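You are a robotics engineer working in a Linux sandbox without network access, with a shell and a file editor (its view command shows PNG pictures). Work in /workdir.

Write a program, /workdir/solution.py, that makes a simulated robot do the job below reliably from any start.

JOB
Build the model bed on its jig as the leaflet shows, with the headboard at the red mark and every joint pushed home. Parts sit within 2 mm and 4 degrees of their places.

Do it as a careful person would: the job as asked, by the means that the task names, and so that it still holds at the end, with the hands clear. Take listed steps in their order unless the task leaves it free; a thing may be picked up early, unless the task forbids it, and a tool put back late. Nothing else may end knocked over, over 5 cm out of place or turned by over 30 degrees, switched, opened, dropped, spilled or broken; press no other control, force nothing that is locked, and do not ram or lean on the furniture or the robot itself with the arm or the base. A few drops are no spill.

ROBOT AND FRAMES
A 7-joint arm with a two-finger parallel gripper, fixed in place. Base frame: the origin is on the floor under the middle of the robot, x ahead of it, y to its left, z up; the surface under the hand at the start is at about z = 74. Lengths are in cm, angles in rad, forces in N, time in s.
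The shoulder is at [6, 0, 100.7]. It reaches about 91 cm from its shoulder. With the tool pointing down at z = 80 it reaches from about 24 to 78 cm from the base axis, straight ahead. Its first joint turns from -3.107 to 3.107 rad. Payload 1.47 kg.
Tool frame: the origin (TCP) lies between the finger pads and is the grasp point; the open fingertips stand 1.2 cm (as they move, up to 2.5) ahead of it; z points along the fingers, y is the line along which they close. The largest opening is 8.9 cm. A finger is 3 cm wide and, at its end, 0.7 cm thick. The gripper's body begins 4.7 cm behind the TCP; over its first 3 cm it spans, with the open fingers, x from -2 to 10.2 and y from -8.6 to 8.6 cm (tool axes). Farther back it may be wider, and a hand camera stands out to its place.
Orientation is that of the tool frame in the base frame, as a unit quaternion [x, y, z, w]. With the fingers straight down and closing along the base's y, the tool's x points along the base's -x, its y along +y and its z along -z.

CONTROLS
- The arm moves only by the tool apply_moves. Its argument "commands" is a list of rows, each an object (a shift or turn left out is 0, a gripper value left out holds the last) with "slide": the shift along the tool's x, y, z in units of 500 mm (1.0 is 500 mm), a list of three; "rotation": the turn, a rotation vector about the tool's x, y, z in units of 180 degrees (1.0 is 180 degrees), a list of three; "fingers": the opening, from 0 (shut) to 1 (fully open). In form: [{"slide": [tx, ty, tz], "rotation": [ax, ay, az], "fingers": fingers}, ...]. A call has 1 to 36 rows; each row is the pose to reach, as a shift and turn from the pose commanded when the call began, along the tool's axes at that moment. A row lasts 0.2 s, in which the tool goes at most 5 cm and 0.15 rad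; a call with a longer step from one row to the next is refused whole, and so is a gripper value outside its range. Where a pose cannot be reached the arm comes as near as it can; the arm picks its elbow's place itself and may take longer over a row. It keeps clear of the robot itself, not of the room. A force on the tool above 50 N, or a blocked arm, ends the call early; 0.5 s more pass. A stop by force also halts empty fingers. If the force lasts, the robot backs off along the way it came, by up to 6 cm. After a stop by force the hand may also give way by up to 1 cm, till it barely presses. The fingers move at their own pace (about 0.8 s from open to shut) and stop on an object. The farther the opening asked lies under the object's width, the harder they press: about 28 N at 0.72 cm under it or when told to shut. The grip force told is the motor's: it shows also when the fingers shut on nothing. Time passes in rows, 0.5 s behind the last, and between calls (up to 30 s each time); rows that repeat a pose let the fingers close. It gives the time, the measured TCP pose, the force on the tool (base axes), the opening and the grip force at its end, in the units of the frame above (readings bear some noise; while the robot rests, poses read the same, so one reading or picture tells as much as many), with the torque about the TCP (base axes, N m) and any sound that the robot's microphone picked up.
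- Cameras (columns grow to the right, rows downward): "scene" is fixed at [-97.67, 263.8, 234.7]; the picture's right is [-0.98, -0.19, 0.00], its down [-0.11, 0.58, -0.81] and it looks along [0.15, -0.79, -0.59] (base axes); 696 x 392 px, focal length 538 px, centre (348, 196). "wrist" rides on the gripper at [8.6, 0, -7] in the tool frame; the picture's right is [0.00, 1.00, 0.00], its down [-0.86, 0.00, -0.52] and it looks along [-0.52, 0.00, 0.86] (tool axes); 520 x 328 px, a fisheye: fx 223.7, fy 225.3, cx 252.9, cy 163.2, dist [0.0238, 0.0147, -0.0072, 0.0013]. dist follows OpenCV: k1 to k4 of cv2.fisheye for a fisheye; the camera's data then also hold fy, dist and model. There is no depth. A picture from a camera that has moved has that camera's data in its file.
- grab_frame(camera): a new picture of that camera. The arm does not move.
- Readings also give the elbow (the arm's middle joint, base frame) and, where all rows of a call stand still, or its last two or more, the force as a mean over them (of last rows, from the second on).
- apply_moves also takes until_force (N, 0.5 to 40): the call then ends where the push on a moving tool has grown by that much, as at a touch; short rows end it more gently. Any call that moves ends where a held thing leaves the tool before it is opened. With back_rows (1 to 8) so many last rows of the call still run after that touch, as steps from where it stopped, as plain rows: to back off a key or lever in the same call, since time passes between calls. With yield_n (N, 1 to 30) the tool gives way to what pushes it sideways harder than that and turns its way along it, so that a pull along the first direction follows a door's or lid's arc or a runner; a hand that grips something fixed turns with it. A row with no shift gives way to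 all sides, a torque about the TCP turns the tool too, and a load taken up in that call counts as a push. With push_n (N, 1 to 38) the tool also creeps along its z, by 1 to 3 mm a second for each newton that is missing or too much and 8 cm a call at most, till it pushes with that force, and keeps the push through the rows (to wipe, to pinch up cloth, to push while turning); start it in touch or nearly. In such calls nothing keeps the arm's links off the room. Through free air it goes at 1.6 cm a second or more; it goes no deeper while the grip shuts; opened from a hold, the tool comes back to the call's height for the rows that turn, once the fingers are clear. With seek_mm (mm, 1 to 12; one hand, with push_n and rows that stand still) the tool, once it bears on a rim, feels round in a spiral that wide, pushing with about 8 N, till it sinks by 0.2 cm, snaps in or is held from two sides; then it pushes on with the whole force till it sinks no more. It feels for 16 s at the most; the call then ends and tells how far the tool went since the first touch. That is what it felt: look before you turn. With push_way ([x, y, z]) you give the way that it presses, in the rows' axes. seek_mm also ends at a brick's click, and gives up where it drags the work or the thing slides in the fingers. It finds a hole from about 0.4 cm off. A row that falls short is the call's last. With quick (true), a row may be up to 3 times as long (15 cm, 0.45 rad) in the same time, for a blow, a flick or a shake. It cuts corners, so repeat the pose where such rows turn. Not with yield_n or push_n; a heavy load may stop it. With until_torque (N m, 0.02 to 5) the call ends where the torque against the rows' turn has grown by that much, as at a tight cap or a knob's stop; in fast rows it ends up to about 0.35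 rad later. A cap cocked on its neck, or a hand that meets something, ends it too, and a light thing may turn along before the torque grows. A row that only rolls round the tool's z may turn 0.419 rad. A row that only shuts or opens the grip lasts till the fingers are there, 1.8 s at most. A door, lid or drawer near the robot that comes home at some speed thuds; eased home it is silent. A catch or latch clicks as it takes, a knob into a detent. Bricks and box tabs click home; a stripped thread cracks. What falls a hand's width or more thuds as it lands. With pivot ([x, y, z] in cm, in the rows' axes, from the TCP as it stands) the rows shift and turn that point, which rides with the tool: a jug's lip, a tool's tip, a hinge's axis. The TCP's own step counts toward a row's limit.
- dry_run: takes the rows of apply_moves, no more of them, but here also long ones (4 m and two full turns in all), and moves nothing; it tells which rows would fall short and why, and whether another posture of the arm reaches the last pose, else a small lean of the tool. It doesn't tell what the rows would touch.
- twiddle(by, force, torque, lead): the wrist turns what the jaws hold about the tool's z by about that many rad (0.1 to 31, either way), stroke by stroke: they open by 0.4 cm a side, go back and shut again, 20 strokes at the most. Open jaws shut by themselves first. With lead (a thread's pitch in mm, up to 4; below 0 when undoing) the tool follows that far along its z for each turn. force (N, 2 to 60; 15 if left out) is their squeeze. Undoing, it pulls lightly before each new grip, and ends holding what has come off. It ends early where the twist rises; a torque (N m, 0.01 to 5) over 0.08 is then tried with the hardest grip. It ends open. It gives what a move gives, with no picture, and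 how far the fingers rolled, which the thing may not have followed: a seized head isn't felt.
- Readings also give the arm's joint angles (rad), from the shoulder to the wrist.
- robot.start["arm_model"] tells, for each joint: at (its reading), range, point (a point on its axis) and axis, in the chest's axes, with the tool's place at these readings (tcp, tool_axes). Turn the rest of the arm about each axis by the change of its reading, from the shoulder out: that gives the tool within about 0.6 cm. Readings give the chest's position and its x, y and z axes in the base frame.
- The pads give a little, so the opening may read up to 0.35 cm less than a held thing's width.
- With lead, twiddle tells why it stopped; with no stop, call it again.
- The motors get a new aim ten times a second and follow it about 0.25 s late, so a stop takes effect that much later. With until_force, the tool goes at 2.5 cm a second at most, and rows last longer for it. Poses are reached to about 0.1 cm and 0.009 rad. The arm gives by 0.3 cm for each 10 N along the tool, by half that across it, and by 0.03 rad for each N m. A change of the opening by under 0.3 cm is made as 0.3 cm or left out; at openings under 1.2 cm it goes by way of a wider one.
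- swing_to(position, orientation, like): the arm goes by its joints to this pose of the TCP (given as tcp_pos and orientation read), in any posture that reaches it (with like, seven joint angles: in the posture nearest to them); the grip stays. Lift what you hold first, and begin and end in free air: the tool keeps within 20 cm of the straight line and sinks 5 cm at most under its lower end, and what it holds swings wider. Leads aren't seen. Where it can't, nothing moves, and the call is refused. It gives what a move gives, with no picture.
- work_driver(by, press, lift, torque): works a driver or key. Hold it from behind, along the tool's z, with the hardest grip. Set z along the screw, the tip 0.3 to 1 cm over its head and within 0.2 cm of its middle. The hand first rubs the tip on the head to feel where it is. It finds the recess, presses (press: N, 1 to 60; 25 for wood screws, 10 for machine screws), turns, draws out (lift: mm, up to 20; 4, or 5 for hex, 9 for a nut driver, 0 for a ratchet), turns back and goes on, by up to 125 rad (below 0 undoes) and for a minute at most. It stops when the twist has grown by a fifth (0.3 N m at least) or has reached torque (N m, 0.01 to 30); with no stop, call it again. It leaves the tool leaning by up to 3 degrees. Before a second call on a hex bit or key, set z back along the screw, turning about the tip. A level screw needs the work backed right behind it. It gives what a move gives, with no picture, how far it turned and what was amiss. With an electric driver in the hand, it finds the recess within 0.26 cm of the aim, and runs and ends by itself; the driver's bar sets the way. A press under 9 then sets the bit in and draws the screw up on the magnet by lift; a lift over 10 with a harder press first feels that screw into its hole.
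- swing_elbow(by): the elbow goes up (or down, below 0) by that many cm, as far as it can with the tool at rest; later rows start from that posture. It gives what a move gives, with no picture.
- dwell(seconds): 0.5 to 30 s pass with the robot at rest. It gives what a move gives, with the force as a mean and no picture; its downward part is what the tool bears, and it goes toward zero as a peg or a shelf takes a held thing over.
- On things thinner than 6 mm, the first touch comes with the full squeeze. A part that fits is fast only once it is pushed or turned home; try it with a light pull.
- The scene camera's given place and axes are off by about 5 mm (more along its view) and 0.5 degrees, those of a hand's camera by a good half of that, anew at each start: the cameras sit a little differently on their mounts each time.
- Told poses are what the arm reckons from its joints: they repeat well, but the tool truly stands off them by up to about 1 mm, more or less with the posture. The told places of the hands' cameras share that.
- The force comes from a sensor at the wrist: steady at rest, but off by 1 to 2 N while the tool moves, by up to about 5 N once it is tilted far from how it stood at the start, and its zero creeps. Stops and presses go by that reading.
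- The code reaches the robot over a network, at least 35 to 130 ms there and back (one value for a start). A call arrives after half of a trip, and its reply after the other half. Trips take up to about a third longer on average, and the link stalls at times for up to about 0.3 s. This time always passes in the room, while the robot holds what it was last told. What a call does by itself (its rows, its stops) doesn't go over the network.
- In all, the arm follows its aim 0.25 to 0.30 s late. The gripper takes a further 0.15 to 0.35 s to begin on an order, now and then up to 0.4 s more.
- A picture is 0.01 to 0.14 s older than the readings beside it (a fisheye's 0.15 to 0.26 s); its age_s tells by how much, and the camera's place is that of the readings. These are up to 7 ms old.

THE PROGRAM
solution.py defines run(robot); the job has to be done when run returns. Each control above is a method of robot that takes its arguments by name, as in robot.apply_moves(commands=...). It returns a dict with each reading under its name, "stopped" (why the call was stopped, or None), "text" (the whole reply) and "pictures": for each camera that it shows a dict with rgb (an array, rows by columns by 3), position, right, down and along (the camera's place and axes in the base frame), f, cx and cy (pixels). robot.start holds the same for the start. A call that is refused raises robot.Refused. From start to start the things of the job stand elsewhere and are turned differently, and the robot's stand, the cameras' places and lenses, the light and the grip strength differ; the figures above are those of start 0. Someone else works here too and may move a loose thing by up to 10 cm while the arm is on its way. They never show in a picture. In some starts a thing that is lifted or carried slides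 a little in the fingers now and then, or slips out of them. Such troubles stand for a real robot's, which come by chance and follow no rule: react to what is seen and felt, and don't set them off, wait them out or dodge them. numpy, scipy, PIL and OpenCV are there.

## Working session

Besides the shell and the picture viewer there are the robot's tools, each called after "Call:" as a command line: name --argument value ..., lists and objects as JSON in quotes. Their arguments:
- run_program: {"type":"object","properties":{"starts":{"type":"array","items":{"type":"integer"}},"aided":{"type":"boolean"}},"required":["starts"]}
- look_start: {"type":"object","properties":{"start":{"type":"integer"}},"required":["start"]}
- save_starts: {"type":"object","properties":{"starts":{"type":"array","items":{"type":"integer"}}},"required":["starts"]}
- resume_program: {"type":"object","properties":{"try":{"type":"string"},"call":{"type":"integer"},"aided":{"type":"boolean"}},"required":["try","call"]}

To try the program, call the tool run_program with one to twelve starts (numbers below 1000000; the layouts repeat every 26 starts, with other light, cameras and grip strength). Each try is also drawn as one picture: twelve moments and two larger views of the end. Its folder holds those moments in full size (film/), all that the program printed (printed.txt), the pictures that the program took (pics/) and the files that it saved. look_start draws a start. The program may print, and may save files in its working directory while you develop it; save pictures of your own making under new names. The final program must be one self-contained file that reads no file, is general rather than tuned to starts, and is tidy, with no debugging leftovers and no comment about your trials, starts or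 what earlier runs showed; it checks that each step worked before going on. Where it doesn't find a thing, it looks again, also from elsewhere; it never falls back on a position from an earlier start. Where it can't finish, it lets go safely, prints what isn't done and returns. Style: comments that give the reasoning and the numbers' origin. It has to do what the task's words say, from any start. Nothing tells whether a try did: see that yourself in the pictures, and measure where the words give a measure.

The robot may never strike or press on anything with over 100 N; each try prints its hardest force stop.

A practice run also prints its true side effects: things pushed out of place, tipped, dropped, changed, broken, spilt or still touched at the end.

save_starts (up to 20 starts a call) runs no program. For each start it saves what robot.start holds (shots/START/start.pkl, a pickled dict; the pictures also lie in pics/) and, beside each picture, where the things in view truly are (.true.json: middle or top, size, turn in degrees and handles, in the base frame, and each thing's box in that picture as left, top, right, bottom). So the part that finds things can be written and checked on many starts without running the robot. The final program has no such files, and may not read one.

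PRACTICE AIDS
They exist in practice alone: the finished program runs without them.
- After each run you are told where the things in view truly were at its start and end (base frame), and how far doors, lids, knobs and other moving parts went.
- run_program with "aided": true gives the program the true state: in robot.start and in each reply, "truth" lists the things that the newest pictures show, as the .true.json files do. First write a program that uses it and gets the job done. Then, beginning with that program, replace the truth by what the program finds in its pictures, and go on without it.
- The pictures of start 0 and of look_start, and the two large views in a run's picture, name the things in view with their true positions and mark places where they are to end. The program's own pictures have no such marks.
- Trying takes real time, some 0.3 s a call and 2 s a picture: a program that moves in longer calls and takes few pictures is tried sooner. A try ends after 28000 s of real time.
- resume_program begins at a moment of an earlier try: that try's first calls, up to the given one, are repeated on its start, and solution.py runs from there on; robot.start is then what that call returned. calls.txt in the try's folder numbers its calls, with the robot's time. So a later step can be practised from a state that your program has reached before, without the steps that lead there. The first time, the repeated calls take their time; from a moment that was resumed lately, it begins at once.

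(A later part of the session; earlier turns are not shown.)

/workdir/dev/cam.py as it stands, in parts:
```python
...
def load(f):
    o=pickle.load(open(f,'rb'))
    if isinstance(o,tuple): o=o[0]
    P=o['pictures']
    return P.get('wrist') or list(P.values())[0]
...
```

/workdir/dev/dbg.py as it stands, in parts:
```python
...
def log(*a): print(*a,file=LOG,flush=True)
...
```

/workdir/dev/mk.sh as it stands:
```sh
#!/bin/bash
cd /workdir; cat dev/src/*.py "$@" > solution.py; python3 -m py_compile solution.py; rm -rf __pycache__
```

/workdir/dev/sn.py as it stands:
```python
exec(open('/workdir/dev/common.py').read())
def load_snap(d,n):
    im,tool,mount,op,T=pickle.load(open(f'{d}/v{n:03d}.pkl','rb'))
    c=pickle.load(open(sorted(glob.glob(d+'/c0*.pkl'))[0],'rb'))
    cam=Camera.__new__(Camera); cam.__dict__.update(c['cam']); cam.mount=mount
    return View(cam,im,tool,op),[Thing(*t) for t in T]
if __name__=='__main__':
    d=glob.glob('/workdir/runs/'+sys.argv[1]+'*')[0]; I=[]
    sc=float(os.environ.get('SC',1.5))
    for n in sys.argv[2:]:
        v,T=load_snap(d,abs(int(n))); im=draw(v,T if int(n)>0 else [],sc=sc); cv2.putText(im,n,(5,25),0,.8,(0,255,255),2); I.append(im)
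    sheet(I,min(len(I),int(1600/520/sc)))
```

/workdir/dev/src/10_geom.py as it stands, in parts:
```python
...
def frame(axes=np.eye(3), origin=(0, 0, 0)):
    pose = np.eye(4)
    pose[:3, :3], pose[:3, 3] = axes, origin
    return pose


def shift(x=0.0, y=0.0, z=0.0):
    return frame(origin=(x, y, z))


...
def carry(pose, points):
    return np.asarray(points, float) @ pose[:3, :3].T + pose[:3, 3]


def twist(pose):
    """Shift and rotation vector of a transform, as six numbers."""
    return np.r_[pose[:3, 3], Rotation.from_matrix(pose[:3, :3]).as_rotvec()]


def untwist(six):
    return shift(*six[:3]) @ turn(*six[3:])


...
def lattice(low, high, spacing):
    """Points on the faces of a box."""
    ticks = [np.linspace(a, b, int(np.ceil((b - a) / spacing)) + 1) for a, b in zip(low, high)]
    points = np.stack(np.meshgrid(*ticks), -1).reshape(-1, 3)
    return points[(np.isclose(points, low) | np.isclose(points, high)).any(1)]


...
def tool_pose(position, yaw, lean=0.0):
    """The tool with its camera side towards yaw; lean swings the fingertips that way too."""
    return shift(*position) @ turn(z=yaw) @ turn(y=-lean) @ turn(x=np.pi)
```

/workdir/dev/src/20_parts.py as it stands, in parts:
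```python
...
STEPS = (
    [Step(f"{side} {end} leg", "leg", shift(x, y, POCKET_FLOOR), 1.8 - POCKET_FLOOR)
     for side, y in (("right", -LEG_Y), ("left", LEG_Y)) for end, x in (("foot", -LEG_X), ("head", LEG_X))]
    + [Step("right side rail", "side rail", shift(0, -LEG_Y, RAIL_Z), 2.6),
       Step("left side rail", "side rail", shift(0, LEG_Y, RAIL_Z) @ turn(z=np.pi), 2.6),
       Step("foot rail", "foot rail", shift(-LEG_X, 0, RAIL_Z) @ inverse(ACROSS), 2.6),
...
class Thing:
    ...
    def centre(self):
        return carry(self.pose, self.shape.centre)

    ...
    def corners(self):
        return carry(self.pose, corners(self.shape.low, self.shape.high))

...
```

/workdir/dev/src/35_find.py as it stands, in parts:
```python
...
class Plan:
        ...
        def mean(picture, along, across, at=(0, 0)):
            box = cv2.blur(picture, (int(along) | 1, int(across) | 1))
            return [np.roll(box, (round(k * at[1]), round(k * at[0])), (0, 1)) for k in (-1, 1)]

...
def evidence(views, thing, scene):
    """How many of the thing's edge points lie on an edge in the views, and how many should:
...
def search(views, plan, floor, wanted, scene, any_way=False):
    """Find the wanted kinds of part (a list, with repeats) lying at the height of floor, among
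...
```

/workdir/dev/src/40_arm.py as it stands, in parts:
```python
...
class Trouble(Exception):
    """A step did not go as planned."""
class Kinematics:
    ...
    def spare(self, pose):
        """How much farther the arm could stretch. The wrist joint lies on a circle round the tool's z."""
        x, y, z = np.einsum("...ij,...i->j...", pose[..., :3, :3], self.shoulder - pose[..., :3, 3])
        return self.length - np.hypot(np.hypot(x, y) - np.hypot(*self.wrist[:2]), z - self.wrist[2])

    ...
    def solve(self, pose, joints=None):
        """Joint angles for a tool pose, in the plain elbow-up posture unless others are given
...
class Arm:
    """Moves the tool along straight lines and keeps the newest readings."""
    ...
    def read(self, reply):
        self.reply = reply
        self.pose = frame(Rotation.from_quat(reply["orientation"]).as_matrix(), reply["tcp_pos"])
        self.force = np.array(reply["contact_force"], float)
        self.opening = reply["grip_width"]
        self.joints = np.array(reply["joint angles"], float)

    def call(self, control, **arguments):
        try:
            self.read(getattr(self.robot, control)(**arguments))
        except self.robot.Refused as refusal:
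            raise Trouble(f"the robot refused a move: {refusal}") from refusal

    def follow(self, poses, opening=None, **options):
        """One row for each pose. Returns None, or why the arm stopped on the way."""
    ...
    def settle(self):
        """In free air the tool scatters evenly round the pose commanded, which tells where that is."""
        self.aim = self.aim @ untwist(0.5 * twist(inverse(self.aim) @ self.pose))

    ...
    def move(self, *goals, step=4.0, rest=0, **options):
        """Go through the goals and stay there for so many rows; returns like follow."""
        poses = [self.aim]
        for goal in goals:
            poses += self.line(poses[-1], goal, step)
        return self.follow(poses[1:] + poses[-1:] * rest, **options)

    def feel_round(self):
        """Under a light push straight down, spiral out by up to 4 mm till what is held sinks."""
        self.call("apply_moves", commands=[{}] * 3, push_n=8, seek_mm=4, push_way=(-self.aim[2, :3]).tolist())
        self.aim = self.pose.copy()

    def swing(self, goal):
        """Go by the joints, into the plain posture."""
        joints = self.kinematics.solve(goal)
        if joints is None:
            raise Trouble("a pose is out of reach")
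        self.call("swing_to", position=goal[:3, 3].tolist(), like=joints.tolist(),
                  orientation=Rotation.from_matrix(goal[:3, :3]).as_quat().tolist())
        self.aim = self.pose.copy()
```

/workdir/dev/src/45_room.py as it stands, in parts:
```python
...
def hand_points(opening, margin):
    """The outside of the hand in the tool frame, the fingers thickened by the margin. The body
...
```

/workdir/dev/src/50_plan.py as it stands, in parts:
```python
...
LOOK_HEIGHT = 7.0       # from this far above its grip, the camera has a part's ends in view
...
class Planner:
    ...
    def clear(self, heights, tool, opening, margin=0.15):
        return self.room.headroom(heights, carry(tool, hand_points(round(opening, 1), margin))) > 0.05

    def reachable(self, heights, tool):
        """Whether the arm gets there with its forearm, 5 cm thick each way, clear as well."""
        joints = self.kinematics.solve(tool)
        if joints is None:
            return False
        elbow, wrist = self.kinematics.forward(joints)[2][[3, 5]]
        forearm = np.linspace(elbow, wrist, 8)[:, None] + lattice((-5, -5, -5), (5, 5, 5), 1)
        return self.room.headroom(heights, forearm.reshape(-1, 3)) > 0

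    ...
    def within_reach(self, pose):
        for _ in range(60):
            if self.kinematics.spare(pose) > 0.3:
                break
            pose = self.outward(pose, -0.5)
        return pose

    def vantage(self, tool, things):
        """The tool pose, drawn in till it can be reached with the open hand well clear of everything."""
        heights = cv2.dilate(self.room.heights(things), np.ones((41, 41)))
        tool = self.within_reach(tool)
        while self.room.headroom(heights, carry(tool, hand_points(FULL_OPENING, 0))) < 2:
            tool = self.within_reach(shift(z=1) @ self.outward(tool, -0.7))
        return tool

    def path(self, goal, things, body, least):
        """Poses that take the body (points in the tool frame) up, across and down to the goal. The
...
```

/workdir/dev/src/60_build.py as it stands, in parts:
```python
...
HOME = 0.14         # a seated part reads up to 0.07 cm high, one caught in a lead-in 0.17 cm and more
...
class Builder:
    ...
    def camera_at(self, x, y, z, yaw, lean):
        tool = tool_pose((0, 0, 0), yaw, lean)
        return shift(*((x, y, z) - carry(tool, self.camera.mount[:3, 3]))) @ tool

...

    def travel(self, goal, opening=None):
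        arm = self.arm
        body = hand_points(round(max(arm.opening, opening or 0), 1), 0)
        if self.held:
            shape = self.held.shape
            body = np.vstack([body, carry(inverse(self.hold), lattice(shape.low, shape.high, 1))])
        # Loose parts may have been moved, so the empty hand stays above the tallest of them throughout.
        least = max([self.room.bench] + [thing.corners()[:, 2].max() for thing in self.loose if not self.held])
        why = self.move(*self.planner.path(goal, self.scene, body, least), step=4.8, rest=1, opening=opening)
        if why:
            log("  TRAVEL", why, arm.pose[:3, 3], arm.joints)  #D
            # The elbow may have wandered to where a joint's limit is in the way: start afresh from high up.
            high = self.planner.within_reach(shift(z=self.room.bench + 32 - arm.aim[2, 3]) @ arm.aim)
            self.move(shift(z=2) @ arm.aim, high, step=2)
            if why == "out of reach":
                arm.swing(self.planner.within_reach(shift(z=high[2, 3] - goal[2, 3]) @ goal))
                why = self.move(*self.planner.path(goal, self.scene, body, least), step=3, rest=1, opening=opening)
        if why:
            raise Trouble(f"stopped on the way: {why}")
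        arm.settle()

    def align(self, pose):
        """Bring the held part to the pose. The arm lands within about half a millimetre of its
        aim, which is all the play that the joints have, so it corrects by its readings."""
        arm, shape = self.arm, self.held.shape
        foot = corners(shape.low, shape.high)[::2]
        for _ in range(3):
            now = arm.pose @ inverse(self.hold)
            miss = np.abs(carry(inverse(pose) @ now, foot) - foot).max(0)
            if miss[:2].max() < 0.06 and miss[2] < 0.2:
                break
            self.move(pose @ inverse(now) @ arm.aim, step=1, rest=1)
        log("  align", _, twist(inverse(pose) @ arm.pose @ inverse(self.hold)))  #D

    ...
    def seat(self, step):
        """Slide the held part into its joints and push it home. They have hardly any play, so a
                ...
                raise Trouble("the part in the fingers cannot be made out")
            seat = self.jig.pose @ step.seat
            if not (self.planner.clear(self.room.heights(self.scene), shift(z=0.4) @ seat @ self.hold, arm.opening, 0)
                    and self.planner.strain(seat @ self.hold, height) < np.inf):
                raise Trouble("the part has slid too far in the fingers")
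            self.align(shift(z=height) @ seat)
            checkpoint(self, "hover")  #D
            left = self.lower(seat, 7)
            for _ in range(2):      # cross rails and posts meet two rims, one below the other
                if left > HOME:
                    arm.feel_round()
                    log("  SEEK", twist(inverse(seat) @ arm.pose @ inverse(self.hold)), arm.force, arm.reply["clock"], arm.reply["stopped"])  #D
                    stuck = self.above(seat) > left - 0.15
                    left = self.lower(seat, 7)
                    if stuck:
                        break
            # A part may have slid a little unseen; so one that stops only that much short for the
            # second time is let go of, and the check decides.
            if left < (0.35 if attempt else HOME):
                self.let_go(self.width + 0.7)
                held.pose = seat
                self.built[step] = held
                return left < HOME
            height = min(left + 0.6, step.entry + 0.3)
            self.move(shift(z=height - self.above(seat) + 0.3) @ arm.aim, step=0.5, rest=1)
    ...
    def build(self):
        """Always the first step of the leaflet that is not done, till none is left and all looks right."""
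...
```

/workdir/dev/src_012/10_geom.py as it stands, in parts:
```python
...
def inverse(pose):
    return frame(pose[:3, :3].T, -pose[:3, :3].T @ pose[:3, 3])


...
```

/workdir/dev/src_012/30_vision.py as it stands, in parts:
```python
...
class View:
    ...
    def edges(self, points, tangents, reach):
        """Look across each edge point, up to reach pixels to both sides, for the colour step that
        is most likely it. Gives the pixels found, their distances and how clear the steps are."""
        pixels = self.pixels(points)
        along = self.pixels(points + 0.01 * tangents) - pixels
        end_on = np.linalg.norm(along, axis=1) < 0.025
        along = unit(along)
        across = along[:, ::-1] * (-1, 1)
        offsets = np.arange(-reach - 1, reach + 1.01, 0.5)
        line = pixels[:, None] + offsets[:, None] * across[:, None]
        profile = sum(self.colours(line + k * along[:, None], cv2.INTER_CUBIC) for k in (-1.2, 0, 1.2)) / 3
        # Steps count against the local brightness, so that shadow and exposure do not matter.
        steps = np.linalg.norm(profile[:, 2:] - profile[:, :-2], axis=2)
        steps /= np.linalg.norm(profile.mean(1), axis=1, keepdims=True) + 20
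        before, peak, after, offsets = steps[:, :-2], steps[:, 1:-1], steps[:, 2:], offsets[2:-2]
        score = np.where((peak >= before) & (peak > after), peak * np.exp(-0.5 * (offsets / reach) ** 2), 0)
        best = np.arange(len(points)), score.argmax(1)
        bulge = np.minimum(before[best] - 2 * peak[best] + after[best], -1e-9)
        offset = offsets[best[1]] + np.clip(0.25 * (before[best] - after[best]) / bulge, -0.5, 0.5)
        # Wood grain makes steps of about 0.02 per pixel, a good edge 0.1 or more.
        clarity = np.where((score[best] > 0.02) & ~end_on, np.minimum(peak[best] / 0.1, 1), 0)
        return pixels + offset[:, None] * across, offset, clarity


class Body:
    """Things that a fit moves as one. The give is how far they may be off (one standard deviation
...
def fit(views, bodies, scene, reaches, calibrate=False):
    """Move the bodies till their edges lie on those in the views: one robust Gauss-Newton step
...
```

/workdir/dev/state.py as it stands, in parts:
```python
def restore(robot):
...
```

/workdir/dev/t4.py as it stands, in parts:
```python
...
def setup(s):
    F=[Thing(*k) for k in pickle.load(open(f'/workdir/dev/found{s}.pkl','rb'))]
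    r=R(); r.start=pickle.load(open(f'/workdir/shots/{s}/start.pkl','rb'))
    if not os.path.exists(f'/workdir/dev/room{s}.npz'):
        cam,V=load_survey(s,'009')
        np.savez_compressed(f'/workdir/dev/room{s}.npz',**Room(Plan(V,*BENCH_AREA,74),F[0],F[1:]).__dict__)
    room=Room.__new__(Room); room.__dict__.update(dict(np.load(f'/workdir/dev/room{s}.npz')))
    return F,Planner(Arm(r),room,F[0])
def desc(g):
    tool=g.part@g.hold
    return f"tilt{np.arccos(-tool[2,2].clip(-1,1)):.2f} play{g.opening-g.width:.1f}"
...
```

View /workdir/dev/a.png

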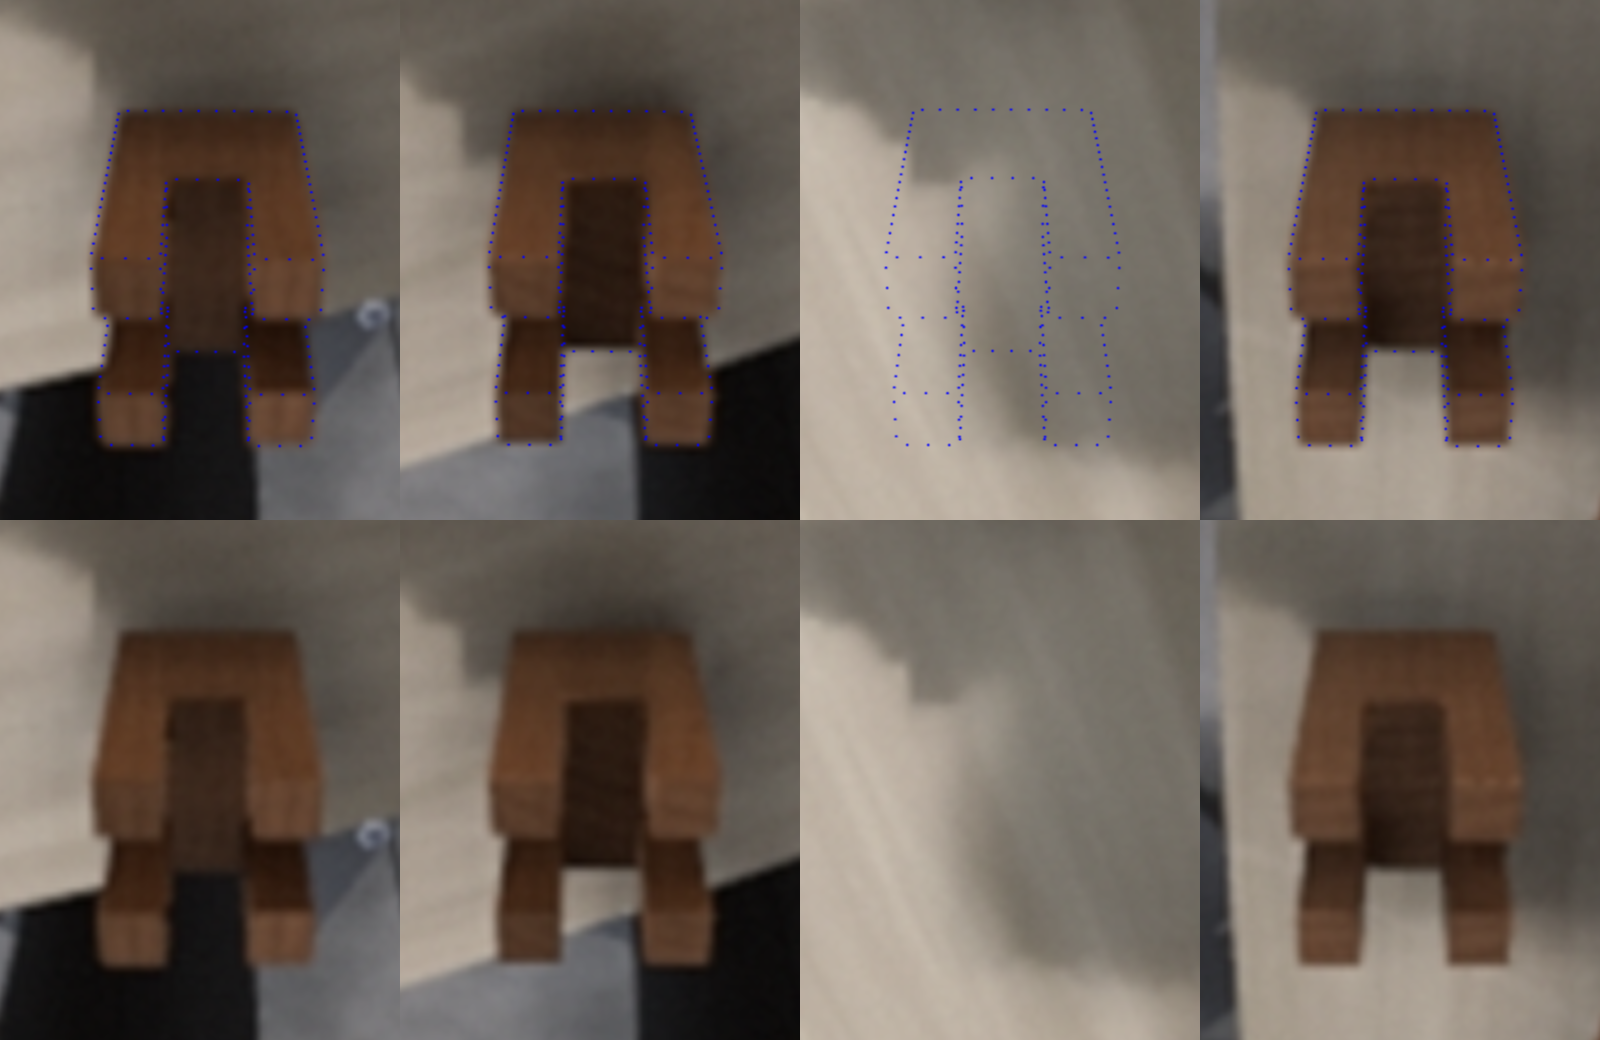

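```bash
cd /workdir; cat > dev/t_meas.py <<'E'
# free fits of seated parts in the check pictures: bias and scatter by kind, for a gamma applied before edge finding
exec(open('/workdir/dev/sn.py').read().split("if __name__")[0])
import re
S=[]
for d in sorted(glob.glob('/workdir/runs/017_*')):
    L=open(d+'/log.txt').read().split('\n')
    for i,l in enumerate(L):
        m=re.search(r'\[v(\d+) call',l)
        if m and L[i+1].startswith('  measure') and ' 1 [' in L[i+1]: S.append(load_snap(d,int(m.group(1))))
for g in map(float,sys.argv[1:]):
    R=collections.defaultdict(list)
    for v,T in S:
        im=v.image; v.image=128*(im/128)**g; P=[t.pose for t in T]
        fit([v],[Body(T,(0.15,0.15,0.1,0.002,0.002,0.004),shift(*T[-1].centre))],T,(4,3,2,2,2))
        t=T[-1]; c=t.centre
        fit([v],[Body([t],(0.2,0.2,0.15,0.02,0.02,0.02))],T,(4,3,2,2,2))
        f,e=evidence([v],t,T)
        R[t.kind].append(np.r_[t.centre-c,f.sum()/e.sum()]); v.image=im
        for t,p in zip(T,P): t.pose=p
    print('gamma',g)
    for k,r in R.items(): print(f'  {k:13}',np.mean(r,0),np.std(r,0))
E
python3 dev/t_meas.py 1 1.5 2.2
```

```text
gamma 1.0
  leg           [-0.051  0.001 -0.112  0.802] [0.029 0.009 0.032 0.026]
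  side rail     [ 0.001  0.027 -0.012  0.86 ] [0.01  0.031 0.025 0.024]
  foot rail     [-0.017 -0.001 -0.028  0.799] [0.025 0.006 0.017 0.029]
  head rail     [-0.024  0.005 -0.035  0.807] [0.02  0.006 0.02  0.03 ]
  beam          [-0.001  0.002 -0.03   0.855] [0.016 0.012 0.026 0.028]
  slat          [ 0.009  0.001 -0.02   0.898] [0.033 0.013 0.022 0.032]
  post          [-0.042 -0.002 -0.094  0.781] [0.029 0.021 0.03  0.044]
  cherry plank  [ 0.01   0.018 -0.002  0.808] [0.023 0.017 0.026 0.053]
  dark plank    [ 0.046  0.018 -0.009  0.809] [0.027 0.017 0.034 0.027]
  cap           [-0.036  0.013  0.078  0.861] [0.029 0.007 0.056 0.049]
gamma 1.5
  leg           [-0.03   0.001 -0.069  0.813] [0.028 0.008 0.024 0.02 ]
  side rail     [ 0.002  0.025 -0.007  0.88 ] [0.01  0.03  0.023 0.015]
  foot rail     [-0.021 -0.002 -0.028  0.815] [0.025 0.007 0.02  0.019]
  head rail     [-0.025  0.005 -0.031  0.829] [0.021 0.005 0.021 0.029]
  beam          [-0.003  0.001 -0.059  0.88 ] [0.016 0.015 0.023 0.022]
  slat          [ 0.008  0.001 -0.045  0.911] [0.033 0.013 0.02  0.026]
  post          [-0.034 -0.002 -0.08   0.79 ] [0.03  0.021 0.029 0.05 ]
  cherry plank  [ 0.01   0.02  -0.013  0.82 ] [0.028 0.017 0.029 0.045]
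  dark plank    [0.048 0.018 0.009 0.795] [0.027 0.016 0.034 0.015]
  cap           [-0.023  0.015  0.071  0.894] [0.027 0.006 0.056 0.029]
gamma 2.2
  leg           [-0.003  0.002 -0.017  0.801] [0.033 0.008 0.022 0.017]
  side rail     [ 0.002  0.022 -0.004  0.874] [0.011 0.029 0.022 0.014]
  foot rail     [-0.015 -0.002 -0.02   0.786] [0.025 0.008 0.028 0.02 ]
  head rail     [-0.024  0.006 -0.028  0.817] [0.021 0.006 0.021 0.031]
  beam          [-0.006 -0.009 -0.09   0.884] [0.016 0.016 0.021 0.024]
  slat          [ 0.003  0.    -0.077  0.9  ] [0.033 0.014 0.021 0.022]
  post          [-0.013 -0.001 -0.047  0.774] [0.031 0.02  0.024 0.059]
  cherry plank  [ 0.014  0.023 -0.018  0.8  ] [0.034 0.018 0.029 0.039]
  dark plank    [0.05  0.011 0.035 0.74 ] [0.027 0.016 0.025 0.019]
  cap           [-0.013  0.017  0.054  0.891] [0.015 0.005 0.057 0.013]
```

```bash
cd /workdir; python3 - <<'E'
p='dev/src/30_vision.py'; s=open(p).read()
old=s[s.index('        before, peak, after, offsets = steps'):s.index('        # Wood grain makes')]
new='''        peak, offsets = steps[:, 1:-1], offsets[2:-2]
        score = np.where((peak >= steps[:, :-2]) & (peak > steps[:, 2:]), peak * np.exp(-0.5 * (offsets / reach) ** 2), 0)
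        best = np.arange(len(points)), score.argmax(1)
        # The lens blurs light, not pixel values, so the step's middle is sought in their squares.
        light = np.linalg.norm(profile[:, 2:] ** 2 - profile[:, :-2] ** 2, axis=2)
        before, middle, after = (light[best[0], best[1] + k] for k in range(3))
        offset = offsets[best[1]] + np.clip(0.25 * (before - after) / np.minimum(before - 2 * middle + after, -1e-9), -0.5, 0.5)
'''
s=s.replace(old,new); open(p,'w').write(s)
E
python3 dev/t_meas.py 1; python3 dev/t_see.py
```

```text
gamma 1.0
  leg           [-0.004  0.002 -0.018  0.792] [0.032 0.008 0.024 0.022]
  side rail     [ 0.002  0.022 -0.004  0.856] [0.012 0.028 0.021 0.016]
  foot rail     [-0.016 -0.003 -0.019  0.768] [0.024 0.008 0.021 0.025]
  head rail     [-0.023  0.006 -0.023  0.779] [0.021 0.005 0.019 0.031]
  beam          [-0.006 -0.014 -0.077  0.839] [0.018 0.021 0.018 0.025]
  slat          [-0.001  0.    -0.077  0.883] [0.034 0.013 0.019 0.029]
  post          [-0.016 -0.    -0.049  0.757] [0.03  0.02  0.023 0.053]
  cherry plank  [ 0.018  0.023 -0.013  0.77 ] [0.031 0.018 0.028 0.045]
  dark plank    [0.052 0.015 0.031 0.752] [0.03  0.017 0.027 0.018]
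  cap           [-0.011  0.018  0.064  0.858] [0.03  0.006 0.051 0.029]
leg           24 off mean -0.02 sd 0.02 along min/mean 0.73 0.77 across 0.6 0.81 n [150.  42.]
side rail     12 off mean 0.01 sd 0.05 along min/mean 0.82 0.85 across 0.8 0.89 n [227.  46.]
foot rail     6 off mean -0.04 sd 0.06 along min/mean 0.76 0.8 across 0.71 0.78 n [158.  11.]
head rail     6 off mean 0.06 sd 0.04 along min/mean 0.83 0.85 across 0.67 0.72 n [157.  36.]
beam          6 off mean -0.05 sd 0.1 along min/mean 0.91 0.93 across 0.9 0.97 n [152.   8.]
slat          28 off mean -0.01 sd 0.04 along min/mean 0.89 0.92 across 0.55 0.94 n [114.  13.]
post          11 off mean -0.02 sd 0.08 along min/mean 0.63 0.81 across 0.69 0.79 n [207.  24.]
cherry plank  9 off mean 0.02 sd 0.08 along min/mean 0.7 0.75 across 0.56 0.74 n [160.  23.]
dark plank    5 off mean -0.01 sd 0.03 along min/mean 0.71 0.77 across 0.65 0.84 n [159.  19.]
cap           5 off mean -0.03 sd 0.02 along min/mean 0.83 0.87 across 0.72 0.82 n [144.  24.]
```

```bash
cd /workdir; python3 - <<'E'
p='dev/src/30_vision.py'; s=open(p).read()
s=s.replace('''        # The lens blurs light, not pixel values, so the step's middle is sought in their squares.
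        light = np.linalg.norm(profile[:, 2:] ** 2 - profile[:, :-2] ** 2, axis=2)
''','''        # The lens blurs light, not pixel values, which draws a step 0.2 pixels to its dark side.
        light = np.abs(profile) ** 1.7
        light = np.linalg.norm(light[:, 2:] - light[:, :-2], axis=2)
''');open(p,'w').write(s)

p='dev/src/40_arm.py'; s=open(p).read()
s=s.replace('''    def feel_round(self):
        """Under a light push straight down, spiral out by up to 4 mm till what is held sinks."""
        self.call("apply_moves", commands=[{}] * 3, push_n=8, seek_mm=4, push_way=(-self.aim[2, :3]).tolist())
        self.aim = self.pose.copy()
''','''    def wiggle(self):
        """Under a light push straight down, go once round a circle of 1.2 mm: that eases a part
        down a lead-in, and strains one that is already home by 5 N at most."""
        circle = [shift(0.12 * np.cos(a), 0.12 * np.sin(a)) @ self.aim for a in np.arange(13) * np.pi / 6]
        self.follow([self.aim] * 3 + circle + [self.aim] * 2, push_n=8, push_way=(-self.aim[2, :3]).tolist())
        self.aim = self.pose.copy()

    def feel_round(self):
        """Under a light push straight down, spiral out by up to 4 mm till what is held sinks."""
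        self.call("apply_moves", commands=[{}] * 3, push_n=8, seek_mm=4, push_way=(-self.aim[2, :3]).tolist())
        self.aim = self.pose.copy()

    def stays_plain(self, poses):
        """Whether the arm would come out of these rows in about its plain posture. It takes the
        least joint motion for each row, as solve does; past a straight wrist that can twist it up."""
        joints, plain = self.joints, self.kinematics.solve(poses[-1])
        for pose in poses:
            joints = self.kinematics.solve(pose, joints)
            if joints is None:
                return False
        return plain is None or np.abs(joints - plain).max() < 1
''')
open(p,'w').write(s)

p='dev/src/50_plan.py'; s=open(p).read()
s=s.replace('''        """Whether the arm gets there with its forearm, 5 cm thick each way, clear as well."""
        joints = self.kinematics.solve(tool)
        if joints is None:
            return False
''','''        """Whether the arm gets there with its forearm, 5 cm thick each way, clear as well. The
        wrist (joint 6) may straighten only where the distance asks for it."""
        joints = self.kinematics.solve(tool)
        if joints is None or joints[5] < (0.2 if self.kinematics.spare(tool) > 12 else -0.4):
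            return False
''')
open(p,'w').write(s)

p='dev/src/60_build.py'; s=open(p).read()
old=s[s.index('        why = self.move(*self.planner.path(goal, self.scene, body, least), step=4.8'):s.index('        arm.settle()\n\n    def align')]
new='''        way = self.planner.path(goal, self.scene, body, least)
        for over in (arm.aim, goal):
            if not arm.stays_plain(way):
                log("  SWING", over is goal, arm.pose[:3, 3], goal[:3, 3], arm.joints)  #D
                self.untwist(over)
                way = self.planner.path(goal, self.scene, body, least)
        why = self.move(*way, step=4.8, rest=1, opening=opening)
        if why:
            log("  TRAVEL", why, arm.pose[:3, 3], arm.joints)  #D
            self.move(self.planner.within_reach(shift(z=LOOK_HEIGHT) @ arm.aim), step=2)
            raise Trouble(f"stopped on the way: {why}")
'''
s=s.replace(old,new)
open(p,'w').write(s)
E
python3 dev/t_meas.py 1
```

```text
gamma 1.0
  leg           [-0.016  0.002 -0.042  0.799] [0.03  0.008 0.024 0.022]
  side rail     [ 0.002  0.023 -0.005  0.863] [0.011 0.029 0.021 0.017]
  foot rail     [-0.02  -0.001 -0.025  0.785] [0.025 0.008 0.019 0.025]
  head rail     [-0.024  0.005 -0.025  0.793] [0.021 0.004 0.017 0.03 ]
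  beam          [-0.005 -0.008 -0.067  0.846] [0.017 0.015 0.017 0.024]
  slat          [ 0.003  0.    -0.062  0.893] [0.034 0.013 0.019 0.03 ]
  post          [-0.026 -0.001 -0.066  0.768] [0.029 0.02  0.026 0.05 ]
  cherry plank  [ 0.015  0.022 -0.011  0.785] [0.029 0.018 0.027 0.047]
  dark plank    [0.05  0.018 0.022 0.77 ] [0.029 0.017 0.031 0.021]
  cap           [-0.018  0.017  0.07   0.861] [0.029 0.006 0.053 0.036]
```

```bash
cd /workdir; python3 - <<'E'
p='dev/src/60_build.py'; s=open(p).read()
old=s[s.index('    def travel(self'):s.index('    def align(self')]
new='''    def route(self, goal, opening=None):
        body = hand_points(round(max(self.arm.opening, opening or 0), 1), 0)
        if self.held:
            shape = self.held.shape
            body = np.vstack([body, carry(inverse(self.hold), lattice(shape.low, shape.high, 1))])
        # Loose parts may have been moved, so the empty hand stays above the tallest of them throughout.
        least = max([self.room.bench] + [thing.corners()[:, 2].max() for thing in self.loose if not self.held])
        return self.planner.path(goal, self.scene, body, least)

    def travel(self, goal, opening=None):
        arm, way = self.arm, self.route(goal, opening)
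        if not arm.stays_plain(way):
            self.swing_towards(goal)
            way = self.route(goal, opening)
        why = self.move(*way, step=4.8, rest=1, opening=opening)
        if why:
            log("  TRAVEL", why, arm.pose[:3, 3], arm.joints)  #D
            self.move(self.planner.within_reach(shift(z=LOOK_HEIGHT) @ arm.aim), step=2)
            raise Trouble(f"stopped on the way: {why}")
        arm.settle()

    def swing_towards(self, goal):
        """Get into the plain posture by the joints, 50 cm from the shoulder and 32 cm over the
        bench: there a swing's 20 cm of leeway and 5 cm of sinking meet nothing."""
        arm, kinematics = self.arm, self.arm.kinematics

        def aloft(pose):
            bearing = kinematics.bearing(pose[:3, 3])
            spot = kinematics.shoulder[:2] + 50 * np.array([np.cos(bearing), np.sin(bearing)])
            return frame(pose[:3, :3], (*spot, self.room.bench + 32))

        log("  SWING", arm.pose[:3, 3], goal[:3, 3], arm.joints)  #D
        self.move(*self.route(aloft(arm.aim)), step=4.8)
        try:
            arm.swing(aloft(goal))
        except Trouble:
            # A wrist that has turned inside out comes round only where it is about straight.
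            log("  REFUSED", arm.joints)  #D
            straight = aloft(tool_pose(arm.aim[:3, 3], kinematics.bearing(arm.aim[:3, 3]), 0.9))
            self.move(shift(z=8) @ arm.aim, shift(z=8) @ straight)
            arm.swing(straight)

'''
s=s.replace(old,new)
old=s[s.index('            for _ in range(2):      # cross rails'):s.index('            # A part may have slid a little unseen')]
new='''            # Cross rails and posts meet two rims, one below the other.
            for _ in range(2):
                before = left
                for ease in (arm.wiggle, arm.feel_round):
                    if left > max(HOME, before - 0.3):
                        ease()
                        log("  EASE", ease.__name__, twist(inverse(seat) @ arm.pose @ inverse(self.hold)), arm.force, arm.reply["clock"], arm.reply["stopped"])  #D
                        left = self.lower(seat, 7)
                if left > before - 0.15:
                    break
'''
s=s.replace(old,new)
open(p,'w').write(s)
E
cat > dev/t_sim.py <<'E'
# whole builds with only the kinematics emulated
exec(open('/workdir/dev/t4.py').read().split("if __name__")[0])
OUT=[]
def log(*a):
    if any(w in str(a[0]) for w in('SWING','TRAVEL','TROUBLE','drag')): OUT.append(' '.join(map(str,a))[:110])
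class SimArm(Arm):
    def follow(s,poses,opening=None,**o):
        for p in poses:
            j=s.kinematics.solve(p,s.joints)
            if j is None: s.aim=s.pose; return 'out of reach'
            s.joints=j; s.pose=s.aim=p; s.worst=max(s.worst,abs(j[2])); s.low=min(s.low,j[5])
        if opening is not None: s.opening=opening or s.w
    def swing(s,goal): s.joints=s.kinematics.solve(goal); s.pose=s.aim=goal
class Sim(Builder):
    def sight(s): return True
    def look_closely(s,t): pass
    def check(s,*a): pass
    def lower(s,pose,f): s.move(pose@s.hold); return 0
    def pick(s,t,g):
        s.arm.w=g.width; Builder.pick(s,t,g)
        tool=g.part@g.hold
        if g.goal is not None or g.cost>2.5: OUT.append(f'{t.kind} {g.cost:.1f} {desc(g)} j6 {s.arm.joints[5]:.1f}'+('' if g.goal is None else f'@{g.goal[0,3]:.0f},{g.goal[1,3]:.0f}'))
    def drag(s,t,tool,way):
        log('drag',t.kind,way); s.arm.w=0; s.travel(s.planner.within_reach(shift(z=7)@tool),0); s.arm.move(tool,shift(*way)@tool,shift(*way)@shift(z=7)@tool); t.pose=shift(*way)@t.pose
        s.travel(s.planner.vantage(s.camera_at(54,t.centre[1]*.7,98,0,.3),s.scene),8.88)
for n in map(int,sys.argv[1:]):
    F,P=setup(n); r=R(); r.start=pickle.load(open(f'/workdir/shots/{n}/start.pkl','rb')); OUT.clear(); t=time.time()
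    b=Sim(r); a=b.arm=SimArm(r); a.worst=0; a.low=9; a.reply=dict(a.reply); a.swing(b.camera_at(54,2,102,-1.4,0))
    b.jig=F[0]; b.loose=F[1:]; b.room=P.room; b.planner=Planner(a,P.room,F[0]); b.build()
    print(n,len(b.built),f'{time.time()-t:.0f}s j3 {a.worst:.1f} j6 {a.low:.1f}',' | '.join(OUT),flush=True)
E
sed -i 's/^                else:\n                    self.take_stock//' dev/t_sim.py; sed -i 's/^    def check(s,\*a): pass/    def check(s,*a): pass\n    def take_stock(s,*a): pass\n    def look(s): pass/' dev/t_sim.py
(python3 dev/t_sim.py 0 1 2 3 4 > /tmp/a1 2>&1 &  python3 dev/t_sim.py 5 6 7 8 9 > /tmp/a2 2>&1; wait); cat /tmp/a1 /tmp/a2 | cut -c1-900
```

```text
0 20 10s j3 2.0 j6 0.2   SWING [55.34  29.01  86.804] [42.225 16.653 84.042] [-0.038  0.538  0.677  1.737 -0.39   1.004  0.784] | foot rail 2.6 tilt0.15 play0.9 j6 0.6@46,14 | slat 3.8 tilt0.60 play0.5 j6 0.9@52,-4 |   SWING [59.03  59.859 77.214] [48.02  -0.669 79.76 ] [ 1.212  1.468 -0.882  0.62   0.422  0.875  0.969] | post 3.8 tilt0.60 play1.6 j6 1.2@56,-10 | post 5.8 tilt0.00 play1.6 j6 1.0@58,-14 |   SWING [ 53.84  -10.489  83.691] [53.073 -9.722 84.045] [ 0.319  0.286 -0.553  2.133  0.214  0.775  0.416] | post 3.6 tilt0.75 play1.6 j6 0.5@48,-4 | cap 2.6 tilt0.45 play1.6 j6 1.0
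1 20 7s j3 0.9 j6 0.2 slat 3.9 tilt0.60 play0.9 j6 0.8@55,-10 |   SWING [58.815 25.192 89.624] [ 43.901 -18.23   83.988] [ 0.947  0.528 -0.619  1.638  0.335  1.085  0.233] | post 3.6 tilt0.75 play1.6 j6 1.1@49,-10 | post 5.8 tilt0.00 play1.6 j6 1.0@53,-14 | post 3.6 tilt0.75 play1.6 j6 0.5@49,-10
2 20 5s j3 0.7 j6 0.2 slat 3.6 tilt0.60 play0.9 j6 0.8@44,32 |   SWING [64.873 55.631 77.184] [43.92  27.056 79.61 ] [ 0.926  1.342 -0.238  0.661 -0.316  0.77   1.064] | post 3.6 tilt0.75 play1.6 j6 1.2@48,-10 | post 3.6 tilt0.75 play1.6 j6 0.5@48,-10
3 20 7s j3 1.0 j6 0.3 slat 3.9 tilt0.75 play1.6 j6 0.9@56,-10 | post 3.8 tilt0.60 play1.6 j6 1.1@56,-10 | post 5.9 tilt0.00 play1.6 j6 1.1@70,-6 | post 3.6 tilt0.90 play1.6 j6 0.7@56,-10 | cap 3.3 tilt0.60 play1.6 j6 0.6@46,44 |   SWING [64.34  54.341 77.079] [45.805 39.691 79.561] [ 0.963  1.206 -0.287  0.94  -0.28   0.6    1.015] |   SWING [52.297 23.469 94.885] [48.731 16.573 88.926] [ 1.458 -0.121 -0.973  2.35  -0.545  0.422  0.691]
4 20 7s j3 1.2 j6 0.0 drag slat [-4.619 -1.913  0.   ] | slat 4.0 tilt0.75 play0.9 j6 1.0@46,-5 |   SWING [42.888 -2.599 84.201] [45.78  -5.491 83.699] [ 1.174 -0.436 -1.027  2.805 -1.648  0.917  2.246] | post 3.7 tilt0.60 play1.6 j6 1.0@46,-5 | post 5.8 tilt0.00 play1.6 j6 1.1@60,-2 | post 3.6 tilt0.75 play1.6 j6 0.4@46,-5
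5 20 8s j3 0.9 j6 0.1 slat 3.2 tilt0.45 play1.6 j6 0.8@69,-20 | drag slat [-7.391  3.061  0.   ] | post 3.9 tilt0.60 play1.6 j6 1.6@55,-14 | post 3.8 tilt0.60 play1.6 j6 0.2@55,-14
6 20 8s j3 0.8 j6 -0.0 drag slat [-4.619 -1.913  0.   ] | slat 4.0 tilt0.75 play0.5 j6 0.9@48,-5 |   SWING [48.642 64.925 77.048] [43.81  -1.456 79.551] [ 1.282  1.319 -0.344  0.739 -0.485  0.933  1.56 ] | post 3.7 tilt0.60 play1.6 j6 1.2@46,-5 | post 6.1 tilt0.00 play1.6 j6 0.9@42,-9 | post 3.7 tilt0.60 play1.6 j6 1.1@46,-5
7 20 5s j3 1.2 j6 0.2 drag slat [-4.619 -1.913  0.   ] | post 3.7 tilt0.60 play1.6 j6 1.4@56,-15 |   SWING [ 48.878 -27.925  77.292] [ 53.997 -13.723  84.498] [-0.278  0.798 -0.634  1.65   0.882  1.423  0.423] |   SWING [69.186 24.07  95.589] [48.245 48.674 84.289] [ 0.18   0.854  0.395  0.861 -0.294  1.471  0.477] | post 3.7 tilt0.60 play1.6 j6 0.4@56,-15 |   SWING [63.233 24.057 98.676] [54.595  3.273 88.969] [ 1.231  0.466 -0.961  1.681  0.342  0.914  0.203]
8 20 5s j3 0.8 j6 0.2 slat 3.6 tilt0.30 play0.5 j6 0.7@56,-20 | post 3.6 tilt0.90 play1.6 j6 0.7@48,30 | post 3.7 tilt0.60 play1.6 j6 1.8@54,-26 |   SWING [ 46.538 -35.4    77.149] [ 51.724 -25.508  84.498] [-0.401  1.109 -0.752  1.132  0.76   1.756  0.046]
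9 20 3s j3 0.9 j6 0.1 post 3.6 tilt0.75 play1.6 j6 0.6@43,24 | post 3.7 tilt0.60 play1.6 j6 1.6@49,-26 |   SWING [ 44.941 -33.377  77.235] [ 46.723 -25.563  84.498] [-0.314  0.975 -0.797  1.44   0.864  1.637  0.171]
```

```bash
cd /workdir; python3 - <<'E'
p='dev/src/40_arm.py'; s=open(p).read()
old=s[s.index('    def stays_plain'):s.index('    def swing(self')]
new='''    def twisting(self, poses):
        """How far from its plain posture the arm would come out of these rows. It takes the least
        joint motion for each row, as solve does; near a straight wrist that can twist it up."""
        joints, plain = self.joints, self.kinematics.solve(poses[-1])
        for pose in poses:
            joints = self.kinematics.solve(pose, joints)
            if joints is None:
                return np.inf
        return 0 if plain is None else np.abs(joints - plain).max()

'''
s=s.replace(old,new); open(p,'w').write(s)
p='dev/src/60_build.py'; s=open(p).read()
s=s.replace('''        if not arm.stays_plain(way):
''','''        # A swing goes high, so with a part in the fingers it is made only if it has to be.
        if arm.twisting(way) > (2 if self.held else 0.9):
''');open(p,'w').write(s)
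E
(python3 dev/t_sim.py 0 1 2 3 4 > /tmp/a1 2>&1 &  python3 dev/t_sim.py 5 6 7 8 9 > /tmp/a2 2>&1; wait); cat /tmp/a1 /tmp/a2 | tr '|' '\n' | grep -E "SWING|TRAV|TROU|^[0-9]" | cut -c1-130
python3 dev/mkres.py 017_start12 238; cat > dev/x_r.py <<'E'
def run(robot):
    b=restore(robot)
    try: b.seat(STEPS[13])
    except Trouble as t: print(t)
    print(b.arm.joints)
E
dev/mk.sh dev/dbg.py dev/state.py dev/x_r.py
```

```text
0 20 10s j3 2.0 j6 -0.1   SWING [55.34  29.01  86.804] [42.225 16.653 84.042] [-0.038  0.538  0.677  1.737 -0.39   1.004  0.784] 
   SWING [48.02  -0.669 84.26 ] [51.84  -4.489 83.699] [ 1.848  0.635 -1.534  2.703  0.492  0.177  0.716] 
1 20 7s j3 0.9 j6 0.2 slat 3.9 tilt0.60 play0.9 j6 0.8@55,-10 
   SWING [58.815 25.192 89.624] [ 43.901 -18.23   83.988] [ 0.947  0.528 -0.619  1.638  0.335  1.085  0.233] 
2 20 5s j3 1.9 j6 -0.1 slat 3.6 tilt0.60 play0.9 j6 0.8@44,32 
   SWING [43.92  27.056 84.11 ] [43.92  32.459 83.699] [-1.034  0.9    1.397  2.446 -0.755  0.436 -0.692] 
3 20 7s j3 1.9 j6 -0.3   SWING [55.298 29.049 86.879] [41.741 24.306 84.104] [ 0.097  0.49   0.51   1.742 -0.279  0.981  0.713] 
   SWING [63.8   25.15  89.719] [ 44.367 -21.2    84.113] [ 0.661  0.636 -0.35   1.389  0.226  1.154  0.282] 
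   SWING [45.805 39.691 84.061] [45.805 45.06  83.64 ] [-0.557  0.995  1.262  2.139 -0.948  0.458 -0.371]
4 20 7s j3 1.2 j6 0.0 drag slat [-4.619 -1.913  0.   ] 
   SWING [42.888 -2.599 84.201] [45.78  -5.491 83.699] [ 1.174 -0.436 -1.027  2.805 -1.648  0.917  2.246] 
5 20 9s j3 0.9 j6 0.1 slat 3.2 tilt0.45 play1.6 j6 0.8@69,-20 
6 20 8s j3 1.7 j6 -0.3 drag slat [-4.619 -1.913  0.   ] 
   SWING [43.81  -1.456 84.051] [47.763 -5.409 83.699] [ 1.306 -0.414 -1.114  2.765 -1.632  0.936  2.267] 
7 20 5s j3 0.8 j6 0.2 drag slat [-4.619 -1.913  0.   ] 
   SWING [ 48.878 -27.925  77.292] [ 53.997 -13.723  84.498] [-0.278  0.798 -0.634  1.65   0.882  1.423  0.423] 
   SWING [69.186 24.07  95.589] [48.245 48.674 84.289] [ 0.18   0.854  0.395  0.861 -0.294  1.471  0.477] 
   SWING [ 55.696 -17.826  87.498] [ 55.696 -15.423  91.499] [-0.201  0.893 -0.729  1.359  1.11   1.963  0.545]
8 20 5s j3 1.0 j6 0.2 slat 3.6 tilt0.30 play0.5 j6 0.7@56,-20 
9 20 4s j3 0.9 j6 -0.0 post 3.6 tilt0.75 play1.6 j6 0.6@43,24 
   SWING [64.329 13.932 95.828] [ 44.941 -33.377  84.235] [ 0.752  0.546 -0.697  1.451  0.357  1.273  0.022] 
   SWING [ 46.723 -25.563  88.998] [ 48.826 -25.563  91.491] [-1.542 -0.054  0.823  2.536  1.865  0.633 -2.356]
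31448
```

Call:
resume_program --try "017_start12" --call 238

```text
start 12: the program ran to its end; ended at 398 s after 4 calls; force stops 0; side effects: bed slat5 is still touched; picture: runs/019_start12/film.png
truly, at the start (base frame, cm): model leg middle [42.8, 36.6, 76.8], turned -140.0 degrees; model leg middle [41.9, 49.2, 76.8], turned 131.0 degrees; model leg middle [46.7, -13.2, 76.8], turned -117.0 degrees; model leg middle [41.8, -20.5, 76.8], turned -32.0 degrees; long side rail middle [42.5, 16.5, 75.3], turned 96.0 degrees; long side rail middle [47.6, 16.0, 75.3], turned -91.0 degrees; foot rail middle [57.4, -6.2, 75.3], turned 5.0 degrees; notched head rail middle [65.5, 30.8, 75.3], turned 177.0 degrees; centre beam middle [64.2, -10.4, 74.7], turned 0.0 degrees; model slat middle [64.9, -15.6, 74.5], turned 1.0 degrees; model slat middle [62.1, -20.3, 74.5], turned 0.0 degrees; model slat middle [73.0, -23.8, 74.5], turned -179.0 degrees; model slat middle [67.1, -31.9, 74.5], turned 34.0 degrees; model slat middle [73.1, 53.8, 74.5], turned 1.0 degrees; forked post middle [48.2, 51.1, 75.0], turned -4.0 degrees; forked post middle [47.9, -26.4, 75.0], turned 11.0 degrees
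truly, at the end (base frame, cm): model leg middle [72.3, 1.1, 77.8], turned -180.0 degrees; model leg middle [55.3, 24.0, 77.8], turned 90.0 degrees; model leg middle [55.3, 1.0, 77.8], turned -90.0 degrees; model leg middle [72.3, 24.0, 77.8], turned 0.0 degrees; long side rail middle [72.3, 12.5, 79.3], turned 90.0 degrees; long side rail middle [55.3, 12.4, 79.3], turned -90.0 degrees; foot rail middle [63.8, 1.0, 79.3], turned 0.0 degrees; notched head rail middle [63.8, 24.0, 79.3], turned -180.0 degrees; centre beam middle [63.8, 12.5, 79.3], turned 90.0 degrees; model slat middle [63.8, 4.9, 80.5], turned 0.0 degrees; model slat middle [63.8, 8.7, 80.5], turned 0.0 degrees; model slat middle [63.8, 16.3, 80.5], turned -180.0 degrees; model slat middle [63.8, 12.5, 80.5], turned 0.0 degrees; model slat middle [56.2, -10.5, 100.9], turned 1.0 degrees; forked post middle [48.2, 51.1, 75.0], turned -4.0 degrees; forked post middle [47.9, -26.4, 75.0], turned 11.0 degrees
the robot refused a move: it found no way there; nothing moved
[-0.176  0.824 -0.101  0.654 -3.065 -1.649  2.894]
```

```bash
cd /workdir; cat runs/019*/log.txt | cut -c1-170
```

```text
  SWING [61.36 12.23 87.57] [63.825 20.06  85.169] [ 0.41   1.306 -1.229  0.51  -1.991 -1.632  3.075]
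  REFUSED [ 0.248  0.97  -1.218  1.016 -2.25  -1.616  2.459]
```

```bash
cd /workdir; python3 - <<'E'
p='dev/src/60_build.py'; s=open(p).read()
old=s[s.index('        try:\n            arm.swing(aloft(goal))'):s.index('    def align(self')]
new='''        for pose in (goal, arm.aim):
            try:
                return arm.swing(aloft(pose))
            except Trouble as trouble:
                print(f"No swing: {trouble}")

'''
s=s.replace(old,new); open(p,'w').write(s)
E
dev/mk.sh dev/dbg.py
```

```text
(no output)
```

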